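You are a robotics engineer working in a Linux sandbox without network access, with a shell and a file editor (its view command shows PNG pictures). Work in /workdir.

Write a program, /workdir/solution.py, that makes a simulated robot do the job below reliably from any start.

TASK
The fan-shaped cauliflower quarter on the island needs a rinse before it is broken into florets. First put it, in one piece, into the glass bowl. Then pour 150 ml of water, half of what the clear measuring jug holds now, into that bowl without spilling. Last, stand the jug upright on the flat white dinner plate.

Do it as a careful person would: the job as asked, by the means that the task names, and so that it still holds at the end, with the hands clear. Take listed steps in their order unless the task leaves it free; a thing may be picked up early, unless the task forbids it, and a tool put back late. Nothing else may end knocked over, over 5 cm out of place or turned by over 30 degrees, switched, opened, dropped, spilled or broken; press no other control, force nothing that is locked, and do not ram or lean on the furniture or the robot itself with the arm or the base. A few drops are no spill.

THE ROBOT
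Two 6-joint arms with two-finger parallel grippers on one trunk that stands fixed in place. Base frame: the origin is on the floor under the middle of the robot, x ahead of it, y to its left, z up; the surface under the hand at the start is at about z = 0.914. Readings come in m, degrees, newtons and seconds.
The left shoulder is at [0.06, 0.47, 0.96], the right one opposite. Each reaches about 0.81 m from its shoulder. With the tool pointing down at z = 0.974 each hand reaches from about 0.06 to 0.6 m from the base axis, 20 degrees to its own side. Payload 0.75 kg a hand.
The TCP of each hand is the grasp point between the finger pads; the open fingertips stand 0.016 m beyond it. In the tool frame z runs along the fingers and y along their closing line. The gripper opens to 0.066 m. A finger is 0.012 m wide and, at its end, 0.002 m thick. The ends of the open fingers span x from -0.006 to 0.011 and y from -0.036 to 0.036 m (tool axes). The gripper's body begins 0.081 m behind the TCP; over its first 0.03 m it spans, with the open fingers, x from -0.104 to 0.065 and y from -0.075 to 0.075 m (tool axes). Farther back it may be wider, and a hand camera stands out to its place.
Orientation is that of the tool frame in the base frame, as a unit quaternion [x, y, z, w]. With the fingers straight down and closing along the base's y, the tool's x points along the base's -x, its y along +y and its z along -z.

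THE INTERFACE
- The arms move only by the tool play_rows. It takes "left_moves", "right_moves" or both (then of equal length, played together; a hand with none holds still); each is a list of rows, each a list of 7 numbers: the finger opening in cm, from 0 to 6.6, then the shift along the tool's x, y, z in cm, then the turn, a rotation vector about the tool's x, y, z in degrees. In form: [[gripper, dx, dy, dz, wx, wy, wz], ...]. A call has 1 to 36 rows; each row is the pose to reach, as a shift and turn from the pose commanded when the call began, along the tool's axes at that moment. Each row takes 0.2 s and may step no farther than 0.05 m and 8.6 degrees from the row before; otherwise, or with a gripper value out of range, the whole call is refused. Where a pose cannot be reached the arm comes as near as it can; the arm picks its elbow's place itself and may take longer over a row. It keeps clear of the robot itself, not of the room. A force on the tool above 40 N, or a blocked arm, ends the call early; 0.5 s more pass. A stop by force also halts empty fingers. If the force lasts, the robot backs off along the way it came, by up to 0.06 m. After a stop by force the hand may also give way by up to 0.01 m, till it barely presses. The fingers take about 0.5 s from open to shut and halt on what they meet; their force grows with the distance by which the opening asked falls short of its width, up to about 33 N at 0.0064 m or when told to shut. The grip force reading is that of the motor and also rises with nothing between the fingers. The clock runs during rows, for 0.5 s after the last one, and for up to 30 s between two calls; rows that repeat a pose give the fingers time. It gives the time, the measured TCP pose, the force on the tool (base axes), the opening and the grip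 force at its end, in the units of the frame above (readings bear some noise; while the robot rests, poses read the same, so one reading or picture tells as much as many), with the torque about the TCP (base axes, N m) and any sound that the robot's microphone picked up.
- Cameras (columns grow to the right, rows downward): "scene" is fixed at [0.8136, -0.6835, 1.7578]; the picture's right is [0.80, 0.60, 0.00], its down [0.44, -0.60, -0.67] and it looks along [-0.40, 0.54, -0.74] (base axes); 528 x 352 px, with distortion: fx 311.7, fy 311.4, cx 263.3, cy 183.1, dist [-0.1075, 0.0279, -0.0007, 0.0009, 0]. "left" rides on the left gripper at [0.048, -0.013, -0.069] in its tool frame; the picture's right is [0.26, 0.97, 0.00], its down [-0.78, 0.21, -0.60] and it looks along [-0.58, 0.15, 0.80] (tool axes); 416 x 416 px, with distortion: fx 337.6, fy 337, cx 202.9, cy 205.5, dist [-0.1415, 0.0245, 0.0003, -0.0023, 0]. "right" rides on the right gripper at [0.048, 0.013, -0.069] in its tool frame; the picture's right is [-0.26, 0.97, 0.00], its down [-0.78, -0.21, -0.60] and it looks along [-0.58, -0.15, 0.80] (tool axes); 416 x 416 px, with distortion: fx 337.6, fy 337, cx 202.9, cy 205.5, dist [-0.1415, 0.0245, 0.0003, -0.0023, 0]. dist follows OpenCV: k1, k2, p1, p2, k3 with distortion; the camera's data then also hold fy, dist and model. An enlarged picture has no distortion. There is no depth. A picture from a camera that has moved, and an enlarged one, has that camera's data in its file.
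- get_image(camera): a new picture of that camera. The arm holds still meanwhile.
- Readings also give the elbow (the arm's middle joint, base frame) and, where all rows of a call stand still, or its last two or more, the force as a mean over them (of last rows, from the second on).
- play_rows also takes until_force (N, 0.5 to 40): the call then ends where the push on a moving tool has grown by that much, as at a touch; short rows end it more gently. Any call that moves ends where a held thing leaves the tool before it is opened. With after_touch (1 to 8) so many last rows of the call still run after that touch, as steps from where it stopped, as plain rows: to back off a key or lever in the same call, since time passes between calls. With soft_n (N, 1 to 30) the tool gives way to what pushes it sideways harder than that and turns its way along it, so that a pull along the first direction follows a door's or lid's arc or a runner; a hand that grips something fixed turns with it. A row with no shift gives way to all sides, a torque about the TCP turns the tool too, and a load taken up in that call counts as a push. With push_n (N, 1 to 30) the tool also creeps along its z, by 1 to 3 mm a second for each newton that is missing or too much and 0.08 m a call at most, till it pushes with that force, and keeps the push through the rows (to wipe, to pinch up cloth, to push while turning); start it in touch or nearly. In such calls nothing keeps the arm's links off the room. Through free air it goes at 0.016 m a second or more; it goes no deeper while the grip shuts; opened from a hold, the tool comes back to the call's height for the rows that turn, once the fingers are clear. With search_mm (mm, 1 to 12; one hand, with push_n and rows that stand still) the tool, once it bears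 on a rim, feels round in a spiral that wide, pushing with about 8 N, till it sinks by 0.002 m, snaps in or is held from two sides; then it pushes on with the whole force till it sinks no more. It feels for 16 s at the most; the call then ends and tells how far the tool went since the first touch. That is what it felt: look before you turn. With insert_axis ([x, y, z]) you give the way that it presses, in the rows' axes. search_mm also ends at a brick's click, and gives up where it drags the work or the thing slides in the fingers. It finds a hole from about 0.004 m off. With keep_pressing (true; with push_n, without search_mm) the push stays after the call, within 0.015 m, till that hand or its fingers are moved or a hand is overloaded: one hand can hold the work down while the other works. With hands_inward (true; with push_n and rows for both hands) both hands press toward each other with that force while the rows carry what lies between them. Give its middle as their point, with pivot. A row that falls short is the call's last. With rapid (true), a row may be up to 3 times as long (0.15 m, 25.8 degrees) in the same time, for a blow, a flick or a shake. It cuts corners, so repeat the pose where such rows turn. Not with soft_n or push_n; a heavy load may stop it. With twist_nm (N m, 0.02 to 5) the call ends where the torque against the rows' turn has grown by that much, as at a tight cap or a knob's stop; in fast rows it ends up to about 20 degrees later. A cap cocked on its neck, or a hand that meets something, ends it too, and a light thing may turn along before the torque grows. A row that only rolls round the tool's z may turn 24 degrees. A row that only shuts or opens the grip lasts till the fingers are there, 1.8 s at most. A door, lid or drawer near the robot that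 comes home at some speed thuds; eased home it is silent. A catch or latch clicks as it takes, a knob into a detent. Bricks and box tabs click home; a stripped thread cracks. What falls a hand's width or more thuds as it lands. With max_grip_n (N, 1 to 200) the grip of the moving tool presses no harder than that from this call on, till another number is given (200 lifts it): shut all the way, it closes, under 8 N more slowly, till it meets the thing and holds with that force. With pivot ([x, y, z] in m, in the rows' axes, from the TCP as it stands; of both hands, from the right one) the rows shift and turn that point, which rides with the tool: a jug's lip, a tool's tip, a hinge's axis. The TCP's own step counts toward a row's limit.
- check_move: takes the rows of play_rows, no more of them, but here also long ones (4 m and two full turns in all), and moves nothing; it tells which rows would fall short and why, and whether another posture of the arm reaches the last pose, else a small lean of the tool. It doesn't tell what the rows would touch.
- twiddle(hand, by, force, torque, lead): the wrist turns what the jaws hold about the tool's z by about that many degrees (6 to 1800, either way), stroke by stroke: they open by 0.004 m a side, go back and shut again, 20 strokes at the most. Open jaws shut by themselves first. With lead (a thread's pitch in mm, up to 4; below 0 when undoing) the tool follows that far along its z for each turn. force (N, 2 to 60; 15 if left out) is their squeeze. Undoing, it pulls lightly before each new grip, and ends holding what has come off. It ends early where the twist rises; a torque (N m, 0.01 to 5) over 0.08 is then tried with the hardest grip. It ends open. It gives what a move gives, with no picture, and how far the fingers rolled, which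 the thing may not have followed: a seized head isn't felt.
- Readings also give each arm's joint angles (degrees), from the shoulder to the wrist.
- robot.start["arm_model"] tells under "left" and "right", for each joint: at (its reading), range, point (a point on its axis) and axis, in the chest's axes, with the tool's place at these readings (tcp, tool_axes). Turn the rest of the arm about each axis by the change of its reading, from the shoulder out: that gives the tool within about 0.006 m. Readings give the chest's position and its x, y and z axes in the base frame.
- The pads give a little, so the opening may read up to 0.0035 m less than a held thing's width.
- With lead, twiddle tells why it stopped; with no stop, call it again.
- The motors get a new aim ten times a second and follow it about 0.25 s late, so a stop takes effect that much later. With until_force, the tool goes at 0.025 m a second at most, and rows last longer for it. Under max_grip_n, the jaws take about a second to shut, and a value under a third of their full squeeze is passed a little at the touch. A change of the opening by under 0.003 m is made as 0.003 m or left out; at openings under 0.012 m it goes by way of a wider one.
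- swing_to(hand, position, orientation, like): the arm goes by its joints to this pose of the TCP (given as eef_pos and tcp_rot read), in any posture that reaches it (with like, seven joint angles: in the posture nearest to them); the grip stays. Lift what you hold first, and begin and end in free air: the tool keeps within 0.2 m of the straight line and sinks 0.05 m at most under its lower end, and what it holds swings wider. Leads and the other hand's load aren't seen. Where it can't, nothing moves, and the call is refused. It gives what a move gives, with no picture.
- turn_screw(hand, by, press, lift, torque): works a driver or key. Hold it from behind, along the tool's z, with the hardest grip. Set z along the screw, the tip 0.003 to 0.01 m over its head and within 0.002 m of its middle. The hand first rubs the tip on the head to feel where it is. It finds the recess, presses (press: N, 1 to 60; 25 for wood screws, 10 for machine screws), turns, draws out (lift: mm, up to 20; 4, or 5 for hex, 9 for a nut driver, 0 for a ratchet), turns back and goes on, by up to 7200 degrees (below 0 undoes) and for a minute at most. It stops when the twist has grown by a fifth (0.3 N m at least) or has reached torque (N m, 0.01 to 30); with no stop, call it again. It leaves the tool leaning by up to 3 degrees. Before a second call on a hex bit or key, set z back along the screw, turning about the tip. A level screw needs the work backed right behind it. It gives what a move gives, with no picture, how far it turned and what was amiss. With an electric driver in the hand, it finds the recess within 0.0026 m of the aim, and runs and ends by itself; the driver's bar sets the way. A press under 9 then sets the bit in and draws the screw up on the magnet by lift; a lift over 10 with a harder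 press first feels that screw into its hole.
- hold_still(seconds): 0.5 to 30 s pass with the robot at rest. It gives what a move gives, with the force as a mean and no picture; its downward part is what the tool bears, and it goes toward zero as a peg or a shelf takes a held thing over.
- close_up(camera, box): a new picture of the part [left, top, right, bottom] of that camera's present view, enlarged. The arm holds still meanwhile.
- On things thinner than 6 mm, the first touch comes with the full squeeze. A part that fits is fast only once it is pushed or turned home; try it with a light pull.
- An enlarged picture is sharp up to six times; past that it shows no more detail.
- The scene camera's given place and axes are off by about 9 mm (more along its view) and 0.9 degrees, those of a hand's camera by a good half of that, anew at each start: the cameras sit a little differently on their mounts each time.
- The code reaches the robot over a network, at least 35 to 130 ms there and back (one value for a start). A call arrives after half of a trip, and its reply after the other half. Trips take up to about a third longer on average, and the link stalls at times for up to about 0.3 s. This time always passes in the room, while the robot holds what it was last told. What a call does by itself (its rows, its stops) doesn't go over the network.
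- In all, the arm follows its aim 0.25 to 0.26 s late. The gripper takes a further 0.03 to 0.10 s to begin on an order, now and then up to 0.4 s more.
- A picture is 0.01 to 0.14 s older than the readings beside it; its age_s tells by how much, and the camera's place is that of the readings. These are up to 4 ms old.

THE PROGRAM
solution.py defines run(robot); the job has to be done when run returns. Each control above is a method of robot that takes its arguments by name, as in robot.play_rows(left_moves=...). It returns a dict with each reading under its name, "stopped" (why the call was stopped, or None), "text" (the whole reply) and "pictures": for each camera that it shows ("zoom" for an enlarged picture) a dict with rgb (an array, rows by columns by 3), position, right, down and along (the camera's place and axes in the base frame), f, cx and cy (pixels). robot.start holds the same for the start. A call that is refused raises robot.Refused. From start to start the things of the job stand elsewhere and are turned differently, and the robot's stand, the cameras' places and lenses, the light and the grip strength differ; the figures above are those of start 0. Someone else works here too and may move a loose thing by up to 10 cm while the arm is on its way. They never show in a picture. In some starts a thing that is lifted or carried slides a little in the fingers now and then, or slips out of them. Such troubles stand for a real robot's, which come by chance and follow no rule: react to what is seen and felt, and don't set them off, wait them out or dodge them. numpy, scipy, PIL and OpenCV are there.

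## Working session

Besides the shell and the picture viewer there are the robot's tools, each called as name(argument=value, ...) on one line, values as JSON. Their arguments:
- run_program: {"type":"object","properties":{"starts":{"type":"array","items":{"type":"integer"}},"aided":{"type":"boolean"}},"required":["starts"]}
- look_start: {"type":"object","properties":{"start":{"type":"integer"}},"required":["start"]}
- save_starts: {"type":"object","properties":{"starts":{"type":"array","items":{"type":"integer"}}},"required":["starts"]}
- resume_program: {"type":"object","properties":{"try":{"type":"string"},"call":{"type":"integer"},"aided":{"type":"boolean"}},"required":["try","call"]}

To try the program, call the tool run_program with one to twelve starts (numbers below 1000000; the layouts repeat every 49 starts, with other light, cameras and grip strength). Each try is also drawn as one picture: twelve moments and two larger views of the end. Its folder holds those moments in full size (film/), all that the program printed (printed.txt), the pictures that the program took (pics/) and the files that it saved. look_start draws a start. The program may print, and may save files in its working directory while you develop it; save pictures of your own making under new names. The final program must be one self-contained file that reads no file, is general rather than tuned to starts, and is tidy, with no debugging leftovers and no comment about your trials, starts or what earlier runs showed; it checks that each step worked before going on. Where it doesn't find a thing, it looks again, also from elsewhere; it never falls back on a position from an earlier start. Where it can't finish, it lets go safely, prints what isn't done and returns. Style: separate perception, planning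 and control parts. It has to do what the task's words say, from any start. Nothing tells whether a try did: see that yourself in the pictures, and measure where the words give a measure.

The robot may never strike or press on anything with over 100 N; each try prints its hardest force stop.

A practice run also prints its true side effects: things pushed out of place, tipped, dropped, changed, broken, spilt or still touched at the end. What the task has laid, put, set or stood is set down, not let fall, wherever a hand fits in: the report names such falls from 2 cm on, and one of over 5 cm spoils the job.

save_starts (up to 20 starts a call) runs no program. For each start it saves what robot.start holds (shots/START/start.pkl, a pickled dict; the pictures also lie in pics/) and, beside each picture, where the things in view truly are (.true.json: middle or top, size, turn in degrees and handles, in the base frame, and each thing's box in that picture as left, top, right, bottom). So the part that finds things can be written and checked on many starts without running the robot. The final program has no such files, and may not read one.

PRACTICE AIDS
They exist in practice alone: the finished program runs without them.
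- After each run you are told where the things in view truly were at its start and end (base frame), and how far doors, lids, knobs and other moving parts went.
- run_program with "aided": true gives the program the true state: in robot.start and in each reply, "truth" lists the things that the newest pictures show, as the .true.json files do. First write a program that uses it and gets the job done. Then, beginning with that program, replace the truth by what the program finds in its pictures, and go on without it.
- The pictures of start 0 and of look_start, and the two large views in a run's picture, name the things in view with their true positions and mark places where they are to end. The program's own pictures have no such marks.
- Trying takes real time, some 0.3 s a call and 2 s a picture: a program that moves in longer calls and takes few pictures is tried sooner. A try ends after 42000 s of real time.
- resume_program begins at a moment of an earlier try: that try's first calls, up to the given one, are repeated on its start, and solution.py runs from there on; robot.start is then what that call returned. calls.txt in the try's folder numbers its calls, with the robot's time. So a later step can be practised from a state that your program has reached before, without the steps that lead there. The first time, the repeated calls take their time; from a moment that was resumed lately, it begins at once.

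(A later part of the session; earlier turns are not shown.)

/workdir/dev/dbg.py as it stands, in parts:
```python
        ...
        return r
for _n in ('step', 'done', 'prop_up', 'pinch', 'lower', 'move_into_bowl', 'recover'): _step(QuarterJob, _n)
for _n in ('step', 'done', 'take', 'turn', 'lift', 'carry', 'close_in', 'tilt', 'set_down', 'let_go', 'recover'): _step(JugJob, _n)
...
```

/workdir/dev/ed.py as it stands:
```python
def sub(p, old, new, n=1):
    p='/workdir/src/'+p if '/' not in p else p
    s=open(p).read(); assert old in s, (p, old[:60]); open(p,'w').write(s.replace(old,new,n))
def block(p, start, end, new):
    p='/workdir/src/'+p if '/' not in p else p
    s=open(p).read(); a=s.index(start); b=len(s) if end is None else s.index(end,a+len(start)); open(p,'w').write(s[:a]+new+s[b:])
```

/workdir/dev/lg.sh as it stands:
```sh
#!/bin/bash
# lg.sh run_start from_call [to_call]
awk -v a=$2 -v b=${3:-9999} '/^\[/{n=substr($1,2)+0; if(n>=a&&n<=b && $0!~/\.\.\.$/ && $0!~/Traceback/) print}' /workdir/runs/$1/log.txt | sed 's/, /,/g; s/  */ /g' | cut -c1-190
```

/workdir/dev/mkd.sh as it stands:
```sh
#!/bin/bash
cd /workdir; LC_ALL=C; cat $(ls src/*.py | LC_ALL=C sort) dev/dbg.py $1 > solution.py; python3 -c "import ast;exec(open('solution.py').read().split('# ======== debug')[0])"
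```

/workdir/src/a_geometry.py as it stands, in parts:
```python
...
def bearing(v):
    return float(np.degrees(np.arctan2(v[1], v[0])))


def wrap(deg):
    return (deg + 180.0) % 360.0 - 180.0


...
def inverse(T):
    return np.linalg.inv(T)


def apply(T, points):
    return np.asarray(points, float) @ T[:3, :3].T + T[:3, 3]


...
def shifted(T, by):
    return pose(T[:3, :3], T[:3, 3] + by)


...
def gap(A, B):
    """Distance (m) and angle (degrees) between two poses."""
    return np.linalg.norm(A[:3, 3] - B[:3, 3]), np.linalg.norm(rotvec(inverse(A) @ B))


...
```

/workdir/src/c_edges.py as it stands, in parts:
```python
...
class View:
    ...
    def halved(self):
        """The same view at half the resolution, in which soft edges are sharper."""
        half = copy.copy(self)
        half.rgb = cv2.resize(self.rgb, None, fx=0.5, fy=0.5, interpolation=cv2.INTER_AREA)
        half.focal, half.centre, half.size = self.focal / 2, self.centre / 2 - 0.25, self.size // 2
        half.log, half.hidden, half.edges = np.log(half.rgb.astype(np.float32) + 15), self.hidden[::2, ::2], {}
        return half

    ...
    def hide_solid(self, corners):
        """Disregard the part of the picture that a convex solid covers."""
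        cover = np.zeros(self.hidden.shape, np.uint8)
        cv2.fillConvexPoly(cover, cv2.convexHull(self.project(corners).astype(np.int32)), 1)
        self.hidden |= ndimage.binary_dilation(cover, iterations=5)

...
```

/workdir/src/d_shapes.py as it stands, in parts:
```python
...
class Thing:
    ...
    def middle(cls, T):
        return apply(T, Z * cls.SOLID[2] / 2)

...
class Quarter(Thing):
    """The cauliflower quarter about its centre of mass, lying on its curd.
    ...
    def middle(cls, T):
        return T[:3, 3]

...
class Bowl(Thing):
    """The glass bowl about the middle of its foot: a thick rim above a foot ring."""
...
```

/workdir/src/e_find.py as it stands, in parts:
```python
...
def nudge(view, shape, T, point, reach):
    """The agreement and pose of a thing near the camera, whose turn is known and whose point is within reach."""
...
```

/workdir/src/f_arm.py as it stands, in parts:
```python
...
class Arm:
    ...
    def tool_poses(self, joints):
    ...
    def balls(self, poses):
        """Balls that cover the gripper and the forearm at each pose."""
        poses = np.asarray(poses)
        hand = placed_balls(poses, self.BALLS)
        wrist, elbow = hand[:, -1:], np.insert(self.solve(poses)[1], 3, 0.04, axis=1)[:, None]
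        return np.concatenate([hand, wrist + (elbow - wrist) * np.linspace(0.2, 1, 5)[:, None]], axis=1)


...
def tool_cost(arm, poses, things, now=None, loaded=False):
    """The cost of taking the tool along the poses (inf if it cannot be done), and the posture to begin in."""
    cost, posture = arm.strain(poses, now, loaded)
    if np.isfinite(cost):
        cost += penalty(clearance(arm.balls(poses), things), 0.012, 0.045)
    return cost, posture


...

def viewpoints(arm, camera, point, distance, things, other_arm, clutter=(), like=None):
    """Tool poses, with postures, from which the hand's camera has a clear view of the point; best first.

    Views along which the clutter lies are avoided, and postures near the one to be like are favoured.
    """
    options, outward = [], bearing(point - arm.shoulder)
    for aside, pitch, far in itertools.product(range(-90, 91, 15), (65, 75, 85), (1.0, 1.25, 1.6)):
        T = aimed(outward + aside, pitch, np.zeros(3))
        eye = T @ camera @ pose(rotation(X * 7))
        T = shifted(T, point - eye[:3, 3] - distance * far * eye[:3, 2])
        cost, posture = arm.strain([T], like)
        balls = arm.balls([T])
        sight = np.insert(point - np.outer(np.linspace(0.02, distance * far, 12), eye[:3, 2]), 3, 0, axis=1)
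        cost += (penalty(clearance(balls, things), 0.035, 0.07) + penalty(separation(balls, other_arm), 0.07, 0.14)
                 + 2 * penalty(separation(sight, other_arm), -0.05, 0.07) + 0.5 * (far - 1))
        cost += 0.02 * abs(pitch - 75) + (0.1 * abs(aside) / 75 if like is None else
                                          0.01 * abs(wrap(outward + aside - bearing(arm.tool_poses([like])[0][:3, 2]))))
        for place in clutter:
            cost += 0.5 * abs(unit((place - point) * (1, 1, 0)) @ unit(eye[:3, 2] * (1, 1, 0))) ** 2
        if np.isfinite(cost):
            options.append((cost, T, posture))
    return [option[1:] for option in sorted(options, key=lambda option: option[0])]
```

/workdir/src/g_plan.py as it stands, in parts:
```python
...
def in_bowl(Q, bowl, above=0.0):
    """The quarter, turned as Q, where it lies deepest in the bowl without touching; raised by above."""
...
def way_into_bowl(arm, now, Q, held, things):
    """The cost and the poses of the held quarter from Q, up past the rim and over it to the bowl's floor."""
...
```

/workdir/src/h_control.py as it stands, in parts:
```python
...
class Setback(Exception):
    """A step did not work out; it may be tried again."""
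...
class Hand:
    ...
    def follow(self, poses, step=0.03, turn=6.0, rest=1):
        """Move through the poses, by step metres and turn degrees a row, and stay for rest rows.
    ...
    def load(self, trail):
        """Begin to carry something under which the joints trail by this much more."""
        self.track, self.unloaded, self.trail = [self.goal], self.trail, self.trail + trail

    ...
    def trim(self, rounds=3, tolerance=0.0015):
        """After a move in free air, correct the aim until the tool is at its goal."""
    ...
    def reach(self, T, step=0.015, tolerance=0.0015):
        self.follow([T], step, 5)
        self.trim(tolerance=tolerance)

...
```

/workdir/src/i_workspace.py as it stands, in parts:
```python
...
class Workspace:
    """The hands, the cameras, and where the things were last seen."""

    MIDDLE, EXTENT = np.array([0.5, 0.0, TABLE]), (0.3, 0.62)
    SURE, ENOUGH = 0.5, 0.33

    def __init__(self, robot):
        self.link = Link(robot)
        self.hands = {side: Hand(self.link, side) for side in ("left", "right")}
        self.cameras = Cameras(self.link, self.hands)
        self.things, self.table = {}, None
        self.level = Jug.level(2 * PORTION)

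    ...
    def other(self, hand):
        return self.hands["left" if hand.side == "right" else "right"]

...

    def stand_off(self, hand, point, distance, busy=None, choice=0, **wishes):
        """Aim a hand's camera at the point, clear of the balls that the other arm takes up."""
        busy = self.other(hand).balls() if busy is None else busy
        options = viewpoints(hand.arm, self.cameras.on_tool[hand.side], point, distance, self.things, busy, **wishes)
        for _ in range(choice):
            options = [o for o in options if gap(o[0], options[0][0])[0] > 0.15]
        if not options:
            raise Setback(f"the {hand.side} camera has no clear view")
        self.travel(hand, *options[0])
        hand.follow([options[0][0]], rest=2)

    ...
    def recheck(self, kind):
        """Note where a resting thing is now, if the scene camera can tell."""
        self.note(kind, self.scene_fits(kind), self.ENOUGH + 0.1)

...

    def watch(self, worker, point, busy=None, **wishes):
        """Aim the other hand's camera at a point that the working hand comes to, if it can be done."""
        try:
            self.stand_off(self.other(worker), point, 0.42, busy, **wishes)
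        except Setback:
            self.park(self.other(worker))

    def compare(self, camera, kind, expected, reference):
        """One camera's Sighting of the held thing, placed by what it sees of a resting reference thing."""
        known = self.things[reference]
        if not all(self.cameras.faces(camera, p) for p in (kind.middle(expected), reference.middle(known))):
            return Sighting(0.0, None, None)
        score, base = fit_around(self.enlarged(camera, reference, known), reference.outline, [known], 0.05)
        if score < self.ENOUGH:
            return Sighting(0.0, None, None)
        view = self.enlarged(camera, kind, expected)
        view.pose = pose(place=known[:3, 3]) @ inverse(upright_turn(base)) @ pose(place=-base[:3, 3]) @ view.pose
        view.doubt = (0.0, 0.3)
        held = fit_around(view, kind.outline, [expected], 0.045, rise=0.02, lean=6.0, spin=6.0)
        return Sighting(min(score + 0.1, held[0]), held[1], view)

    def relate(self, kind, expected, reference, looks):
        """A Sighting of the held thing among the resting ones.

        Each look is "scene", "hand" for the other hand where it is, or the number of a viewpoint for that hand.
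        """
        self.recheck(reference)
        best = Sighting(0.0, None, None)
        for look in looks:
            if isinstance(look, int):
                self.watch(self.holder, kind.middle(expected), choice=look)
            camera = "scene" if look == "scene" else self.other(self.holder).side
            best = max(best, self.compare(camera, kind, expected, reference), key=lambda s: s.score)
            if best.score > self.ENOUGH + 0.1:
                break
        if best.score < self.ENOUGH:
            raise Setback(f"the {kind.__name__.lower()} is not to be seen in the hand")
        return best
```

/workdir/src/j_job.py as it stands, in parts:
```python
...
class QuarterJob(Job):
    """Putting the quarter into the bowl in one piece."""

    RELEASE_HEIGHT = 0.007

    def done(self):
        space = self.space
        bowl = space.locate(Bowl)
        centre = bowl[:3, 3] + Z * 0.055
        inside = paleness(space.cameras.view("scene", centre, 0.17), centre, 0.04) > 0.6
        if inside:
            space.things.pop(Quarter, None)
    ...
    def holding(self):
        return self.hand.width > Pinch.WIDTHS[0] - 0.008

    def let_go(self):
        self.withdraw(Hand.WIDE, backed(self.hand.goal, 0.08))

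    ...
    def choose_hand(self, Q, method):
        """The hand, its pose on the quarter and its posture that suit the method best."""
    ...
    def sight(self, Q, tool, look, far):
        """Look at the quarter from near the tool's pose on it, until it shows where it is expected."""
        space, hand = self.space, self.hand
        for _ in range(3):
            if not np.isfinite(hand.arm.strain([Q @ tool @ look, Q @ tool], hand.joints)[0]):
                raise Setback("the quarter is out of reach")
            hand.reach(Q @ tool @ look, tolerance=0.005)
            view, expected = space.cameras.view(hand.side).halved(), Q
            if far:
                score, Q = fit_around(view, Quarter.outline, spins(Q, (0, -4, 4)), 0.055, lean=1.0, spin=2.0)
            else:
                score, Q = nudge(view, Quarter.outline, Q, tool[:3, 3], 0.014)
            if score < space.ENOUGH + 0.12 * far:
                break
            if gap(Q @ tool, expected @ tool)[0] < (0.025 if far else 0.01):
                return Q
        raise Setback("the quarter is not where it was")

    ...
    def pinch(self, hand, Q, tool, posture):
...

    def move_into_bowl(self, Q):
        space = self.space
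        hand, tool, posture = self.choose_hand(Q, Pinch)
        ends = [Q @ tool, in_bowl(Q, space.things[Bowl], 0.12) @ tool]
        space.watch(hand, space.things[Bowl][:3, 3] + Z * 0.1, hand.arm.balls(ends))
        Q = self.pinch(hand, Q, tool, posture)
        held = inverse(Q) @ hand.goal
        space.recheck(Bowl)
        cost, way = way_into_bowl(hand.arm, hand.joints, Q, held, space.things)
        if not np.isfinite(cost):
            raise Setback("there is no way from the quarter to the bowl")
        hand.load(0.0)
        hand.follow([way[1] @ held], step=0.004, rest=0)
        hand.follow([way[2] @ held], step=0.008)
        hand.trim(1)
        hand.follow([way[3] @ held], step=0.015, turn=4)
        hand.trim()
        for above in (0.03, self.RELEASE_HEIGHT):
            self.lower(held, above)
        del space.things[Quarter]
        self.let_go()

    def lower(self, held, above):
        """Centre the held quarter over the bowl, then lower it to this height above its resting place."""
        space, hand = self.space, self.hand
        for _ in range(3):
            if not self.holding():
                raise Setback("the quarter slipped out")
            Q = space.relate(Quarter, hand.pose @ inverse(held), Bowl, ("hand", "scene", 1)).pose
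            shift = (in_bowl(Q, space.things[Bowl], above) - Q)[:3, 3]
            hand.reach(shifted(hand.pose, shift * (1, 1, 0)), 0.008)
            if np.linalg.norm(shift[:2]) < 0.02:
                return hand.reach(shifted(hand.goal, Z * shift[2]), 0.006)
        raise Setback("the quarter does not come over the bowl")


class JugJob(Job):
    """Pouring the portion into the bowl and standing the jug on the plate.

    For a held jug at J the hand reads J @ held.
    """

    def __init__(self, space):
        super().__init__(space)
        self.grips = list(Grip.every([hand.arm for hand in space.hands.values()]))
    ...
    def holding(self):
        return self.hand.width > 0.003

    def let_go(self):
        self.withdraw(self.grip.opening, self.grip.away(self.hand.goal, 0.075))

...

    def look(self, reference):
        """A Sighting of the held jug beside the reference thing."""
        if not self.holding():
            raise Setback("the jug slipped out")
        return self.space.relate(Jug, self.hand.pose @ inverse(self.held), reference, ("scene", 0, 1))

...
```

```bash
cd /workdir; cat > /tmp/e.py <<'EOF'
exec(open('dev/ed.py').read())
block('j_job.py',"    def move_into_bowl(self, Q):","class JugJob(",'''    def move_into_bowl(self, Q):
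        hand, tool, posture = self.choose_hand(Q, Pinch)
        held = inverse(self.pinch(hand, Q, tool, posture)) @ hand.goal
        hand.load(0.0)
        self.bring_over_bowl(held)
        self.lower(held, 0.04)
        self.sight_bowl(held)
        for above in (0.025, self.RELEASE_HEIGHT):
            self.lower(held, above)
        del self.space.things[Quarter]
        self.let_go()

    def bring_over_bowl(self, held):
        """Carry the quarter to above the bowl, following the bowl if it is moved meanwhile."""
        space, hand = self.space, self.hand
        space.recheck(Bowl)
        for _ in range(3):
            bowl = space.things[Bowl]
            cost, way = way_into_bowl(hand.arm, hand.joints, hand.goal @ inverse(held), held, space.things)
            if not np.isfinite(cost):
                raise Setback("there is no way from the quarter to the bowl")
            hand.follow([way[1] @ held], step=0.004, rest=0)
            hand.follow([way[2] @ held], step=0.008)
            hand.trim(1)
            hand.follow([way[3] @ held], step=0.015, turn=4)
            hand.trim()
            space.recheck(Bowl)
            if gap(bowl, space.things[Bowl])[0] < 0.01:
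                return
        raise Setback("the quarter does not come over the bowl")

    def sight_bowl(self, held):
        """Make the readings agree better with the arcs of the rim that the hand sees past the quarter."""
        space, hand = self.space, self.hand
        view, bowl = space.cameras.view(hand.side), space.things[Bowl]
        view.hide_solid(apply(hand.pose @ inverse(held), Quarter.POINTS))
        score, seen = nudge(view.halved(), Bowl.outline, bowl, Z * Bowl.SOLID[2], 0.02)
        off = (seen - bowl)[:3, 3] * np.interp(score, (0.12, 0.3), (0, 1)) * (0.8, 0.8, 0.5)
        space.things[Bowl] = shifted(bowl, off)

    def lower(self, held, above):
        """Bring the held quarter to this height above its resting place in the bowl."""
        hand = self.hand
        if not self.holding():
            raise Setback("the quarter slipped out")
        Q = hand.goal @ inverse(held)
        hand.reach(in_bowl(Q, self.space.things[Bowl], above) @ held, 0.007)


''')
sub('j_job.py',"RELEASE_HEIGHT = 0.007","RELEASE_HEIGHT = 0.009")
sub('j_job.py',"if score < space.ENOUGH + 0.12 * far:","if score < (space.SURE if far else space.GLIMPSE):")
sub('i_workspace.py',"SURE, ENOUGH = 0.5, 0.33","SURE, ENOUGH, GLIMPSE = 0.5, 0.33, 0.25")
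block('i_workspace.py',"    def watch(self, worker","    def compare(","")
block('i_workspace.py',"    def relate(self, kind",None,'''    def relate(self, kind, expected, reference):
        """A Sighting of the held thing among the resting ones: from the scene camera, or else from the other hand."""
        self.recheck(reference)
        best, observer = self.compare("scene", kind, expected, reference), self.other(self.holder)
        for choice in range(2):
            if best.score < self.ENOUGH + 0.1:
                with contextlib.suppress(Setback):
                    self.stand_off(observer, kind.middle(expected), 0.42, choice)
                    best = max(best, self.compare(observer.side, kind, expected, reference), key=lambda s: s.score)
        if best.score < self.ENOUGH:
            raise Setback(f"the {kind.__name__.lower()} is not to be seen in the hand")
        return best
''')
block('i_workspace.py',"    def stand_off(","        for _ in range(choice):",'''    def stand_off(self, hand, point, distance, choice=0, like=None):
        """Aim a hand's camera at the point; each further choice looks from another side."""
        options = viewpoints(hand.arm, self.cameras.on_tool[hand.side], point, distance, self.things,
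                             self.other(hand).balls(), like)
''')
sub('j_job.py',', reference, ("scene", 0, 1))',', reference)')
sub('f_arm.py','other_arm, clutter=(), like=None):','other_arm, like=None):')
sub('f_arm.py','    Views along which the clutter lies are avoided, and postures near the one to be like are favoured.','    Postures near the one to be like are favoured.')
block('f_arm.py',"        cost += 0.02 * abs(pitch - 75)","        if np.isfinite(cost):",'''        cost += 0.02 * abs(pitch - 75) + weight * abs(wrap(outward + aside - favoured))
''')
sub('f_arm.py',"    options, outward = [], bearing(point - arm.shoulder)\n","    options, outward = [], bearing(point - arm.shoulder)\n    favoured, weight = (outward, 0.0013) if like is None else (bearing(arm.tool_poses([like])[0][:3, 2]), 0.01)\n")
EOF
python3 /tmp/e.py; sed -i "s/'pinch', 'lower', 'move_into_bowl'/'pinch', 'bring_over_bowl', 'lower', 'move_into_bowl'/" dev/dbg.py; dev/mkd.sh; grep -n "watch\|clutter\|busy" src/*.py
```

```text
(no output)
```

run_program(starts=[50,51,52,53,54,55,56,57,58,59,60,63], aided=true)

```text
start 50: the program ran to its end; ended at 670 s after 464 calls; force stops 0; side effects: none; picture: runs/036_start50/film.png
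truly, at the start (base frame, m): cored cauliflower quarter middle [0.556, 0.431, 0.976], turned -90.0 degrees; glass bowl middle [0.401, 0.256, 0.961], turned -180.0 degrees; measuring jug middle [0.437, 0.038, 0.986], turned 81.0 degrees; dinner plate middle [0.424, -0.236, 0.926], turned -85.0 degrees; cauliflower leaf middle [0.519, 0.385, 0.943], turned -90.0 degrees; cauliflower floret middle [0.537, 0.397, 0.954], turned -90.0 degrees; cauliflower floret middle [0.519, 0.416, 0.943], turned -90.0 degrees; cauliflower floret middle [0.515, 0.456, 0.947], turned -90.0 degrees; cauliflower floret middle [0.53, 0.481, 0.968], turned -90.0 degrees; cauliflower floret middle [0.585, 0.413, 0.968], turned -90.0 degrees
truly, at the end (base frame, m): glass bowl middle [0.401, 0.256, 0.961], turned -179.0 degrees; measuring jug middle [0.406, -0.245, 0.993], turned -166.0 degrees; dinner plate middle [0.424, -0.236, 0.926], turned -85.0 degrees; cauliflower floret middle [0.391, 0.273, 1.012], turned -89.0 degrees; cauliflower floret middle [0.37, 0.266, 0.984], turned -89.0 degrees
299 row 7 (right hand): the held thing left the tool; the comma
Setback: stopped in row 7 (right hand): the held thing left the tool; the commanded pose is now the measured one.
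[345] left 305 goal 155 next 64.7
[362] left 288 goal 155 next 70.3
[379] left 195 goal 155 next 72.8
[396] left 154 goal 155 next None

start 51: the program ran to its end; ended at 451 s after 293 calls; force stops 0; side effects: none; picture: runs/036_start51/film.png
truly, at the start (base frame, m): cored cauliflower quarter middle [0.506, 0.381, 0.976], turned -90.0 degrees; glass bowl middle [0.44, 0.175, 0.961], turned -83.0 degrees; measuring jug middle [0.45, -0.049, 0.986], turned 6.0 degrees; dinner plate middle [0.375, -0.303, 0.926], turned 93.0 degrees; cauliflower floret middle [0.48, 0.431, 0.968], turned -90.0 degrees; cauliflower floret middle [0.465, 0.406, 0.947], turned -90.0 degrees; cauliflower floret middle [0.469, 0.366, 0.943], turned -90.0 degrees; cauliflower floret middle [0.51, 0.416, 0.947], turned -90.0 degrees; cauliflower floret middle [0.487, 0.347, 0.954], turned -90.0 degrees; cauliflower floret middle [0.535, 0.363, 0.968], turned -90.0 degrees; cauliflower floret middle [0.525, 0.379, 0.942], turned -90.0 degrees
truly, at the end (base frame, m): glass bowl middle [0.44, 0.175, 0.961], turned -83.0 degrees; measuring jug middle [0.367, -0.307, 0.993], turned 174.0 degrees; dinner plate middle [0.375, -0.303, 0.926], turned 94.0 degrees; cauliflower floret middle [0.431, 0.19, 1.012], turned -90.0 degrees; cauliflower floret middle [0.41, 0.184, 0.985], turned -90.0 degrees; cauliflower floret middle [0.453, 0.203, 0.981], turned -90.0 degrees; cauliflower floret middle [0.434, 0.145, 0.94], turned -90.0 degrees
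[190] left 305 goal 155 next 64.7
[205] left 212 goal 155 next 67.8
[222] left 161 goal 155 next None

start 52: the program ran to its end; ended at 359 s after 244 calls; force stops 0; side effects: none; picture: runs/036_start52/film.png
truly, at the start (base frame, m): cored cauliflower quarter middle [0.456, 0.281, 0.976], turned -90.0 degrees; glass bowl middle [0.409, 0.115, 0.961], turned -90.0 degrees; measuring jug middle [0.354, -0.115, 0.986], turned -64.0 degrees; dinner plate middle [0.36, -0.37, 0.926], turned -90.0 degrees; cauliflower floret middle [0.43, 0.331, 0.968], turned -90.0 degrees; cauliflower floret middle [0.415, 0.306, 0.947], turned -90.0 degrees; cauliflower floret middle [0.46, 0.316, 0.947], turned -90.0 degrees; cauliflower floret middle [0.419, 0.266, 0.943], turned -90.0 degrees; cauliflower floret middle [0.437, 0.247, 0.954], turned -90.0 degrees; cauliflower floret middle [0.475, 0.279, 0.942], turned -90.0 degrees; cauliflower floret middle [0.485, 0.263, 0.968], turned -90.0 degrees
truly, at the end (base frame, m): glass bowl middle [0.409, 0.115, 0.961], turned -90.0 degrees; measuring jug middle [0.351, -0.341, 0.993], turned 129.0 degrees; dinner plate middle [0.36, -0.37, 0.926], turned -90.0 degrees; cauliflower floret middle [0.393, 0.15, 1.013], turned -96.0 degrees; cauliflower floret middle [0.409, 0.159, 0.978], turned -96.0 degrees; cauliflower floret middle [0.368, 0.14, 0.99], turned -96.0 degrees; cauliflower floret middle [0.418, 0.139, 0.945], turned -96.0 degrees; cauliflower crumb middle [0.615, -0.612, 0.918], turned -90.0 degrees
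[138] left 308 goal 158 next 64.4
[153] left 244 goal 158 next 68.5
[166] left 181 goal 158 next 70.0
[181] left 154 goal 158 next None

start 53: the program ran to its end; ended at 403 s after 235 calls; force stops 0; side effects: none; picture: runs/036_start53/film.png
truly, at the start (base frame, m): cored cauliflower quarter middle [0.456, 0.281, 0.976], turned -90.0 degrees; glass bowl middle [0.369, 0.095, 0.961], turned 97.0 degrees; measuring jug middle [0.356, -0.133, 0.986], turned -92.0 degrees; dinner plate middle [0.36, -0.37, 0.926], turned -90.0 degrees; cauliflower floret middle [0.43, 0.331, 0.968], turned -90.0 degrees; cauliflower floret middle [0.415, 0.306, 0.947], turned -90.0 degrees; cauliflower floret middle [0.419, 0.266, 0.943], turned -90.0 degrees; cauliflower floret middle [0.437, 0.247, 0.954], turned -90.0 degrees; cauliflower floret middle [0.485, 0.263, 0.968], turned -90.0 degrees
truly, at the end (base frame, m): cored cauliflower quarter middle [0.388, 0.078, 0.976], turned -89.0 degrees; glass bowl middle [0.369, 0.095, 0.961], turned 97.0 degrees; measuring jug middle [0.363, -0.353, 0.993], turned 95.0 degrees; dinner plate middle [0.36, -0.37, 0.926], turned -90.0 degrees; cauliflower floret middle [0.36, 0.113, 1.012], turned -89.0 degrees; cauliflower floret middle [0.382, 0.123, 0.98], turned -89.0 degrees; cauliflower floret middle [0.339, 0.105, 0.984], turned -89.0 degrees; cauliflower floret middle [0.342, 0.08, 0.951], turned -89.0 degrees
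[158] left 310 goal 160 next 64.3
[174] left 246 goal 160 next 68.4
[192] left 193 goal 160 next 70.6
[212] left 137 goal 160 next None

start 54: the program ran to its end; ended at 512 s after 350 calls; force stops 0; side effects: none; picture: runs/036_start54/film.png
truly, at the start (base frame, m): cored cauliflower quarter middle [0.456, 0.281, 0.976], turned -90.0 degrees; glass bowl middle [0.434, 0.086, 0.961], turned 96.0 degrees; measuring jug middle [0.356, -0.109, 0.986], turned 2.0 degrees; dinner plate middle [0.36, -0.37, 0.926], turned -90.0 degrees; cauliflower floret middle [0.43, 0.331, 0.968], turned -90.0 degrees; cauliflower floret middle [0.415, 0.306, 0.947], turned -90.0 degrees; cauliflower floret middle [0.46, 0.316, 0.947], turned -90.0 degrees; cauliflower floret middle [0.437, 0.247, 0.954], turned -90.0 degrees; cauliflower floret middle [0.475, 0.279, 0.942], turned -90.0 degrees; cauliflower floret middle [0.485, 0.263, 0.968], turned -90.0 degrees
truly, at the end (base frame, m): glass bowl middle [0.434, 0.086, 0.961], turned 96.0 degrees; measuring jug middle [0.353, -0.359, 0.993], turned 149.0 degrees; dinner plate middle [0.36, -0.37, 0.926], turned -90.0 degrees; cauliflower floret middle [0.424, 0.103, 1.012], turned -87.0 degrees; cauliflower floret middle [0.444, 0.116, 0.98], turned -87.0 degrees; cauliflower floret middle [0.403, 0.095, 0.985], turned -87.0 degrees
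97 row 10 (right hand): the held thing left the tool; the comm
Setback: stopped in row 10 (right hand): the held thing left the tool; the commanded pose is now the measured one.
[210] left 278 goal 128 next 66.5
[231] left 183 goal 128 next 69.5
[248] left 192 goal 128 next 71.7
[272] left 145 goal 128 next 72.8
[286] left 124 goal 128 next None

start 55: the program ran to its end; ended at 380 s after 258 calls; force stops 0; side effects: none; picture: runs/036_start55/film.png
truly, at the start (base frame, m): cored cauliflower quarter middle [0.556, 0.331, 0.976], turned -90.0 degrees; glass bowl middle [0.509, 0.165, 0.961], turned -90.0 degrees; measuring jug middle [0.508, -0.071, 0.986], turned -170.0 degrees; dinner plate middle [0.46, -0.32, 0.926], turned -90.0 degrees; cauliflower leaf middle [0.519, 0.285, 0.943], turned -90.0 degrees; cauliflower floret middle [0.537, 0.297, 0.954], turned -90.0 degrees; cauliflower floret middle [0.519, 0.316, 0.943], turned -90.0 degrees; cauliflower floret middle [0.515, 0.356, 0.947], turned -90.0 degrees; cauliflower floret middle [0.53, 0.381, 0.968], turned -90.0 degrees; cauliflower floret middle [0.585, 0.313, 0.968], turned -90.0 degrees; cauliflower floret middle [0.575, 0.329, 0.942], turned -90.0 degrees; cauliflower floret middle [0.56, 0.366, 0.947], turned -90.0 degrees
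truly, at the end (base frame, m): cored cauliflower quarter middle [0.521, 0.165, 0.971], turned -69.0 degrees; glass bowl middle [0.509, 0.165, 0.961], turned -90.0 degrees; measuring jug middle [0.447, -0.312, 0.993], turned -171.0 degrees; dinner plate middle [0.46, -0.32, 0.926], turned -90.0 degrees; cauliflower floret middle [0.486, 0.181, 1.014], turned -69.0 degrees; cauliflower floret middle [0.468, 0.165, 0.989], turned -69.0 degrees; cauliflower floret middle [0.495, 0.202, 0.981], turned -69.0 degrees; cauliflower floret middle [0.476, 0.145, 0.954], turned -69.0 degrees; cauliflower floret middle [0.51, 0.192, 0.946], turned -69.0 degrees; cauliflower floret middle [0.501, 0.142, 0.939], turned -69.0 degrees; cauliflower floret middle [0.538, 0.178, 0.944], turned -69.0 degrees
[162] left 314 goal 164 next 64.1
[176] left 266 goal 164 next 68.7
[191] left 170 goal 164 next None

start 56: the program ran to its end; ended at 379 s after 249 calls; force stops 0; side effects: none; picture: runs/036_start56/film.png
truly, at the start (base frame, m): cored cauliflower quarter middle [0.456, 0.281, 0.976], turned -90.0 degrees; glass bowl middle [0.409, 0.115, 0.961], turned -90.0 degrees; measuring jug middle [0.299, -0.109, 0.986], turned -37.0 degrees; dinner plate middle [0.36, -0.37, 0.926], turned -90.0 degrees; cauliflower floret middle [0.43, 0.331, 0.968], turned -90.0 degrees; cauliflower floret middle [0.415, 0.306, 0.947], turned -90.0 degrees; cauliflower floret middle [0.46, 0.316, 0.947], turned -90.0 degrees; cauliflower floret middle [0.419, 0.266, 0.943], turned -90.0 degrees; cauliflower floret middle [0.437, 0.247, 0.954], turned -90.0 degrees; cauliflower floret middle [0.475, 0.279, 0.942], turned -90.0 degrees; cauliflower floret middle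 [0.485, 0.263, 0.968], turned -90.0 degrees
truly, at the end (base frame, m): cored cauliflower quarter middle [0.42, 0.104, 0.973], turned -97.0 degrees; glass bowl middle [0.409, 0.115, 0.961], turned -90.0 degrees; measuring jug middle [0.348, -0.364, 0.993], turned 170.0 degrees; dinner plate middle [0.36, -0.37, 0.926], turned -90.0 degrees; cauliflower floret middle [0.397, 0.137, 1.013], turned -97.0 degrees; cauliflower floret middle [0.417, 0.149, 0.98], turned -97.0 degrees; cauliflower floret middle [0.374, 0.133, 0.986], turned -97.0 degrees; cauliflower floret middle [0.427, 0.131, 0.946], turned -97.0 degrees; cauliflower crumb middle [0.654, -0.327, 0.994], turned -90.0 degrees; cauliflower floret middle [0.444, 0.104, 0.946], turned -97.0 degrees; cauliflower floret middle [0.393, 0.094, 0.939], turned -97.0 degrees
[141] left 299 goal 149 next 65.1
[158] left 251 goal 149 next 69.7
[173] left 176 goal 149 next 71.5
[187] left 146 goal 149 next None

start 57: the program ran to its end; ended at 364 s after 278 calls; force stops 0; side effects: jug tipped; spilled 297 ml or g; jug was dropped, not set down; something was spilt; picture: runs/036_start57/film.png
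truly, at the start (base frame, m): cored cauliflower quarter middle [0.606, 0.331, 0.976], turned -90.0 degrees; glass bowl middle [0.559, 0.165, 0.961], turned -90.0 degrees; measuring jug middle [0.501, -0.061, 0.986], turned 98.0 degrees; dinner plate middle [0.51, -0.32, 0.926], turned -90.0 degrees; cauliflower floret middle [0.58, 0.381, 0.968], turned -90.0 degrees; cauliflower floret middle [0.565, 0.356, 0.947], turned -90.0 degrees; cauliflower floret middle [0.569, 0.316, 0.943], turned -90.0 degrees; cauliflower leaf middle [0.569, 0.285, 0.943], turned -90.0 degrees; cauliflower floret middle [0.587, 0.297, 0.954], turned -90.0 degrees; cauliflower floret middle [0.635, 0.313, 0.968], turned -90.0 degrees
truly, at the end (base frame, m): cored cauliflower quarter middle [0.489, 0.142, 0.973], turned -94.0 degrees; glass bowl middle [0.474, 0.149, 0.961], turned -92.0 degrees; dinner plate middle [0.51, -0.32, 0.926], turned -90.0 degrees; cauliflower floret middle [0.464, 0.175, 1.013], turned -94.0 degrees; cauliflower floret middle [0.441, 0.169, 0.986], turned -94.0 degrees; cauliflower floret middle [0.484, 0.187, 0.98], turned -94.0 degrees; cauliflower floret middle [0.441, 0.146, 0.952], turned -94.0 degrees; cauliflower floret middle [0.462, 0.131, 0.939], turned -94.0 degrees
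[178] left 314 goal 164 next 64.0
182 row 17 (left hand): the held thing left the tool; the comma
Setback: stopped in row 17 (left hand): the held thing left the tool; the commanded pose is now the measured one.
Setback: no way was found to move the jug.
Setback: the left camera has no clear view.
Setback: the left camera has no clear view.
Setback: the left camera has no clear view.
Setback: the left camera has no clear view.
Setback: the left camera has no clear view.
Setback: the left camera has no clear view.
Setback: the left camera has no clear view.
Not done: the portion is not poured and the jug is not on the plate.

start 58: the program ran to its end; ended at 545 s after 438 calls; force stops 0; side effects: jug tipped; jug on the floor; spilled 298 ml or g; jug was dropped, not set down; something was spilt; picture: runs/036_start58/film.png
truly, at the start (base frame, m): cored cauliflower quarter middle [0.556, 0.331, 0.976], turned -90.0 degrees; glass bowl middle [0.464, 0.129, 0.961], turned 102.0 degrees; measuring jug middle [0.504, -0.098, 0.986], turned -172.0 degrees; dinner plate middle [0.424, -0.335, 0.926], turned 93.0 degrees; cauliflower floret middle [0.53, 0.381, 0.968], turned -90.0 degrees; cauliflower floret middle [0.515, 0.356, 0.947], turned -90.0 degrees; cauliflower floret middle [0.519, 0.316, 0.943], turned -90.0 degrees; cauliflower floret middle [0.56, 0.366, 0.947], turned -90.0 degrees; cauliflower floret middle [0.537, 0.297, 0.954], turned -90.0 degrees; cauliflower floret middle [0.575, 0.329, 0.942], turned -90.0 degrees; cauliflower floret middle [0.585, 0.313, 0.968], turned -90.0 degrees
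truly, at the end (base frame, m): cored cauliflower quarter middle [0.477, 0.123, 0.97], turned -95.0 degrees; glass bowl middle [0.464, 0.129, 0.961], turned 102.0 degrees; measuring jug middle [0.25, -0.119, 0.106], turned -169.0 degrees; dinner plate middle [0.424, -0.335, 0.926], turned 93.0 degrees; cauliflower floret middle [0.453, 0.147, 1.016], turned -95.0 degrees; cauliflower floret middle [0.465, 0.165, 0.982], turned -95.0 degrees; cauliflower floret middle [0.428, 0.14, 0.992], turned -95.0 degrees; cauliflower crumb middle [0.615, -0.34, 0.916], turned -90.0 degrees; cauliflower floret middle [0.473, 0.153, 0.945], turned -95.0 degrees; cauliflower floret middle [0.427, 0.119, 0.956], turned -95.0 degrees; cauliflower floret middle [0.495, 0.13, 0.94], turned -95.0 degrees; cauliflower floret middle [0.447, 0.109, 0.94], turned -95.0 degrees
153 row 1 (left hand): the held thing left the tool; the comman
Setback: stopped in row 1 (left hand): the held thing left the tool; the commanded pose is now the measured one.
Setback: the jug is not where it was.
Setback: the jug is not where it was.
Setback: the jug is not where it was.
Setback: the jug is not where it was.
Setback: the jug is not where it was.
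Setback: the jug is not where it was.
Setback: the jug is not where it was.
Setback: the jug is not where it was.
Setback: the jug is not where it was.
Not done: the portion is not poured and the jug is not on the plate.

start 59: the program ran to its end; ended at 443 s after 286 calls; force stops 0; side effects: none; picture: runs/036_start59/film.png
truly, at the start (base frame, m): cored cauliflower quarter middle [0.556, 0.381, 0.976], turned -90.0 degrees; glass bowl middle [0.561, 0.195, 0.961], turned 89.0 degrees; measuring jug middle [0.484, -0.015, 0.986], turned -9.0 degrees; dinner plate middle [0.436, -0.269, 0.926], turned 179.0 degrees; cauliflower leaf middle [0.519, 0.335, 0.943], turned -90.0 degrees; cauliflower floret middle [0.537, 0.347, 0.954], turned -90.0 degrees; cauliflower floret middle [0.519, 0.366, 0.943], turned -90.0 degrees; cauliflower floret middle [0.515, 0.406, 0.947], turned -90.0 degrees; cauliflower floret middle [0.53, 0.431, 0.968], turned -90.0 degrees; cauliflower floret middle [0.585, 0.363, 0.968], turned -90.0 degrees; cauliflower floret middle [0.575, 0.379, 0.942], turned -90.0 degrees; cauliflower floret middle [0.56, 0.416, 0.947], turned -90.0 degrees
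truly, at the end (base frame, m): glass bowl middle [0.561, 0.195, 0.961], turned 89.0 degrees; measuring jug middle [0.424, -0.273, 0.993], turned -170.0 degrees; dinner plate middle [0.436, -0.269, 0.926], turned 179.0 degrees; cauliflower floret middle [0.545, 0.204, 1.013], turned -64.0 degrees; cauliflower floret middle [0.528, 0.188, 0.986], turned -64.0 degrees; cauliflower floret middle [0.54, 0.168, 0.952], turned -64.0 degrees; cauliflower floret middle [0.565, 0.166, 0.939], turned -64.0 degrees
[179] left 308 goal 158 next 64.4
[204] left 249 goal 158 next 68.7
[220] left 166 goal 158 next None

start 60: the program ran to its end; ended at 472 s after 338 calls; force stops 0; side effects: none; picture: runs/036_start60/film.png
truly, at the start (base frame, m): cored cauliflower quarter middle [0.506, 0.231, 0.976], turned -90.0 degrees; glass bowl middle [0.459, 0.065, 0.961], turned -90.0 degrees; measuring jug middle [0.355, -0.164, 0.986], turned 86.0 degrees; dinner plate middle [0.382, -0.465, 0.926], turned -89.0 degrees; cauliflower floret middle [0.48, 0.281, 0.968], turned -90.0 degrees; cauliflower floret middle [0.465, 0.256, 0.947], turned -90.0 degrees; cauliflower floret middle [0.469, 0.216, 0.943], turned -90.0 degrees; cauliflower floret middle [0.487, 0.197, 0.954], turned -90.0 degrees; cauliflower floret middle [0.535, 0.213, 0.968], turned -90.0 degrees
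truly, at the end (base frame, m): cored cauliflower quarter middle [0.469, 0.065, 0.982], turned -77.0 degrees; glass bowl middle [0.459, 0.065, 0.961], turned -90.0 degrees; measuring jug middle [0.324, -0.145, 0.986], turned -180.0 degrees; dinner plate middle [0.382, -0.465, 0.926], turned -89.0 degrees; cauliflower floret middle [0.431, 0.107, 0.976], turned -77.0 degrees
[199] left 19 goal -131 next 83.7
Setback: the water's level is not to be seen.
Setback: the fingers do not hold the jug well.
Setback: the jug is not where it was.
Setback: the jug is not where it was.
Setback: the jug is not where it was.
Setback: the jug is not where it was.
Setback: the jug is not where it was.
Setback: the jug is not where it was.
Setback: the jug is not where it was.
Not done: the portion is not poured and the jug is not on the plate.

start 63: the program ran to its end; ended at 455 s after 332 calls; force stops 0; side effects: jug tipped; spilled 297 ml or g; something was spilt; picture: runs/036_start63/film.png
truly, at the start (base frame, m): cored cauliflower quarter middle [0.606, 0.331, 0.976], turned -90.0 degrees; glass bowl middle [0.652, 0.155, 0.961], turned 0.0 degrees; measuring jug middle [0.474, -0.071, 0.986], turned -87.0 degrees; dinner plate middle [0.51, -0.32, 0.926], turned -90.0 degrees; cauliflower floret middle [0.58, 0.381, 0.968], turned -90.0 degrees; cauliflower floret middle [0.565, 0.356, 0.947], turned -90.0 degrees; cauliflower floret middle [0.569, 0.316, 0.943], turned -90.0 degrees; cauliflower floret middle [0.587, 0.297, 0.954], turned -90.0 degrees; cauliflower floret middle [0.635, 0.313, 0.968], turned -90.0 degrees
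truly, at the end (base frame, m): cored cauliflower quarter middle [0.66, 0.152, 0.975], turned -95.0 degrees; glass bowl middle [0.652, 0.155, 0.961], turned 0.0 degrees; measuring jug middle [0.523, 0.128, 0.976], turned 20.0 degrees; dinner plate middle [0.51, -0.32, 0.926], turned -90.0 degrees
130 row 32 (left hand): the held thing left the tool; the comma
Setback: stopped in row 32 (left hand): the held thing left the tool; the commanded pose is now the measured one.
Setback: the jug is not where it was.
[209] left 307 goal 157 next 64.5
210 row 3 (left hand): the held thing left the tool; the comman
Setback: stopped in row 3 (left hand): the held thing left the tool; the commanded pose is now the measured one.
Setback: the jug is not where it was.
Setback: the jug is not where it was.
Setback: no way was found to move the jug.
Setback: the left camera has no clear view.
Setback: the left camera has no clear view.
Setback: the left camera has no clear view.
Not done: the portion is not poured and the jug is not on the plate.
```

```bash
cd /workdir; for a in "036_start57 150 184" "036_start58 125 156"; do echo "== $a"; dev/lg.sh $a | grep -v "fit .*\(Bowl\|Plate\)" | cut -c1-180; done
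```

```text
== 036_start57 150 184
[152] width 0.0059 ([0.446,-0.072,0.987],-158.0,1,0.914)
[152] feel 13 0.0059 [-8,4]
[156] width 0.009 ([0.444,-0.073,0.987],-159.0,0,0.914)
[156] feel 5 0.009 [-5,2]
[162] width 0.0104 ([0.443,-0.072,0.987],-157.0,0,0.914)
[162] take ok t=243 w=0.0104 g=33.4 err=[0,0,2] F=19 q=[63.0,26.0,79.0,-9.0,15.0,8.0] ([0.443,-0.072,0.987],-157.0,0,0.914)
[166] lift ok t=251 w=0.0095 g=33.2 err=[0,0,-2] F=15 q=[65.0,23.0,70.0,-14.0,26.0,10.0] ([0.434,-0.059,1.047],-149.0,7,0.965)
[167] plan left handle 225 [0.301,0.001,0.966] yaw -135 tilt 0.0 h 0.07
[170] carry ok t=259 w=0.0095 g=33.0 err=[0,0,0] F=21 q=[86.0,16.0,85.0,-61.0,50.0,71.0] ([0.297,0.006,1.041],-127.0,6,0.962)
[174] fit 174s Jug 0.65 [0.283,0.018,0.956] yaw -131 tilt 6.2 d [-18,18,-9] [4.3,4.9,3.7]
[174] level 174s 0.91 42.7 mm 314 ml
[178] fit 178s Jug 0.64 [0.283,0.018,0.956] yaw -131 tilt 6.2 d [-17,17,-10] [4.3,4.8,4.1]
[178] level 178s 0.92 42.7 mm 314 ml
[178] REL 178s 0.64 err [7,-4,-9] z seen/fk [-15,-4] yaw -4 tilt 6.2/6 chg [-6.4,-0.3,4.1] shift [11,-14] w 0.0095
[178] left 314 goal 164 next 64.0
[182] STOP stopped in row 17 (left hand): the held thing left the tool; the commanded pose is now the measured one
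[182] tilt SETBACK stopped in row 17 (left hand): the held thing left the tool; the commanded pose is now the measured one
[182] step SETBACK stopped in row 17 (left hand): the held thing left the tool; the commanded pose is now the measured one
== 036_start58 125 156
[125] fit 125l Jug 0.56 [0.42,-0.047,0.912] yaw -156 tilt 2.3 d [8,9,6] [0.5,0.5,-0.2]
[125] close_in ok t=172 w=0.0655 g=0.2 err=[0,1,-1] F=14 q=[68.0,10.0,106.0,-50.0,10.0,54.0] ([0.392,-0.067,0.986],-159.0,0,0.914)
[131] width 0.0067 ([0.399,-0.066,0.987],-158.0,0,0.914)
[131] feel 13 0.0067 [-7,5]
[137] width 0.0092 ([0.399,-0.066,0.987],-158.0,0,0.914)
[137] feel 6 0.0092 [-4,2]
[145] width 0.0104 ([0.4,-0.066,0.986],-158.0,0,0.914)
[145] take ok t=201 w=0.0104 g=22.5 err=[0,0,2] F=7 q=[65.0,21.0,87.0,-18.0,15.0,20.0] ([0.4,-0.066,0.986],-158.0,0,0.914)
[149] lift ok t=207 w=0.0104 g=22.5 err=[0,0,-1] F=19 q=[67.0,18.0,79.0,-19.0,26.0,18.0] ([0.396,-0.064,1.035],-151.0,7,0.952)
[150] plan left handle 225 [0.327,0.002,0.966] yaw -135 tilt 0.0 h 0.07
[153] STOP stopped in row 1 (left hand): the held thing left the tool; the commanded pose is now the measured one
[153] carry SETBACK stopped in row 1 (left hand): the held thing left the tool; the commanded pose is now the measured one
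[153] step SETBACK stopped in row 1 (left hand): the held thing left the tool; the commanded pose is now the measured one
```

```bash
cd /workdir; for a in "036_start63 108 132" "036_start63 185 212" "036_start50 280 301" "036_start54 85 99"; do echo "== $a"; dev/lg.sh $a | grep -v "fit .*\(Bowl\|Plate\)" | cut -c1-180; done
```

```text
== 036_start63 108 132
[111] width 0.0064 ([0.466,-0.077,0.987],-151.0,0,0.914)
[111] feel 13 0.0064 [-8,5]
[117] width 0.0099 ([0.465,-0.078,0.987],-150.0,0,0.914)
[117] feel 5 0.0099 [-4,1]
[123] width 0.0099 ([0.467,-0.077,0.987],-150.0,1,0.914)
[123] take ok t=202 w=0.0099 g=22.8 err=[1,1,2] F=7 q=[62.0,31.0,71.0,-20.0,21.0,21.0] ([0.467,-0.077,0.987],-150.0,1,0.914)
[127] lift ok t=210 w=0.0099 g=23.0 err=[-1,-1,-1] F=6 q=[64.0,30.0,61.0,-19.0,32.0,15.0] ([0.46,-0.071,1.051],-145.0,3,0.975)
[128] plan left handle 225 [0.485,0.024,0.966] yaw -135 tilt 0.0 h 0.07
[130] STOP stopped in row 32 (left hand): the held thing left the tool; the commanded pose is now the measured one
[130] carry SETBACK stopped in row 32 (left hand): the held thing left the tool; the commanded pose is now the measured one
[130] step SETBACK stopped in row 32 (left hand): the held thing left the tool; the commanded pose is now the measured one
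== 036_start63 185 212
[187] width 0.0093 ([0.467,-0.02,0.987],-136.0,0,0.914)
[187] feel 5 0.0093 [-5,2]
[192] width 0.0101 ([0.468,-0.019,0.987],-136.0,0,0.914)
[192] take ok t=306 w=0.0101 g=23.1 err=[0,0,0] F=3 q=[64.0,27.0,77.0,-51.0,27.0,59.0] ([0.468,-0.019,0.987],-136.0,0,0.914)
[196] lift ok t=313 w=0.0099 g=22.8 err=[0,-1,-2] F=8 q=[65.0,26.0,68.0,-43.0,37.0,45.0] ([0.465,-0.024,1.037],-133.0,10,0.948)
[197] plan left handle 225 [0.485,0.023,0.966] yaw -135 tilt 0.0 h 0.07
[201] carry ok t=320 w=0.0099 g=23.4 err=[0,0,-1] F=14 q=[63.0,22.0,75.0,-48.0,34.0,50.0] ([0.475,0.006,1.025],-132.0,9,0.937)
[205] fit 205s Jug 0.74 [0.472,0.02,0.941] yaw -132 tilt 9.2 d [-13,-4,-24] [0.2,9.2,2.4]
[205] level 205s 0.79 41.9 mm 308 ml
[209] fit 209s Jug 0.73 [0.472,0.02,0.943] yaw -132 tilt 9.1 d [-13,-4,-24] [0.2,9.2,2.4]
[209] level 209s 0.78 41.7 mm 306 ml
[209] REL 209s 0.73 err [5,-1,-4] z seen/fk [-12,11] yaw -0 tilt 9.1/9 chg [-6.7,-6.3,2.4] shift [-10,7] w 0.0099
[209] left 307 goal 157 next 64.5
[210] STOP stopped in row 3 (left hand): the held thing left the tool; the commanded pose is now the measured one
[210] tilt SETBACK stopped in row 3 (left hand): the held thing left the tool; the commanded pose is now the measured one
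[210] step SETBACK stopped in row 3 (left hand): the held thing left the tool; the commanded pose is now the measured one
== 036_start50 280 301
[283] width 0.0096 ([0.411,0.014,0.987],-157.0,0,0.914)
[283] feel 13 0.0096 [7,5]
[289] width 0.009 ([0.411,0.016,0.986],-158.0,0,0.914)
[289] feel 20 0.009 [11,3]
[293] width 0.009 ([0.41,0.019,0.987],-158.0,0,0.914)
[293] feel 24 0.009 [13,3]
[298] width 0.0096 ([0.412,0.02,0.987],-157.0,0,0.914)
[298] take ok t=419 w=0.0096 g=26.8 err=[1,0,2] F=8 q=[38.0,20.0,88.0,70.0,65.0,-96.0] ([0.412,0.02,0.987],-157.0,0,0.914)
[299] STOP stopped in row 7 (right hand): the held thing left the tool; the commanded pose is now the measured one
[299] lift SETBACK stopped in row 7 (right hand): the held thing left the tool; the commanded pose is now the measured one
[299] step SETBACK stopped in row 7 (right hand): the held thing left the tool; the commanded pose is now the measured one
== 036_start54 85 99
[88] width 0.0085 ([0.351,-0.102,0.986],4.0,0,0.914)
[88] feel 17 0.0085 [5,3]
[91] width 0.0083 ([0.35,-0.101,0.987],4.0,0,0.914)
[91] feel 18 0.0083 [5,1]
[96] width 0.0097 ([0.35,-0.101,0.987],3.0,0,0.914)
[96] take ok t=126 w=0.0097 g=33.0 err=[-1,-1,0] F=10 q=[26.0,21.0,86.0,64.0,69.0,-97.0] ([0.35,-0.101,0.987],3.0,0,0.914)
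[97] STOP stopped in row 10 (right hand): the held thing left the tool; the commanded pose is now the measured one
[97] lift SETBACK stopped in row 10 (right hand): the held thing left the tool; the commanded pose is now the measured one
[97] step SETBACK stopped in row 10 (right hand): the held thing left the tool; the commanded pose is now the measured one
```

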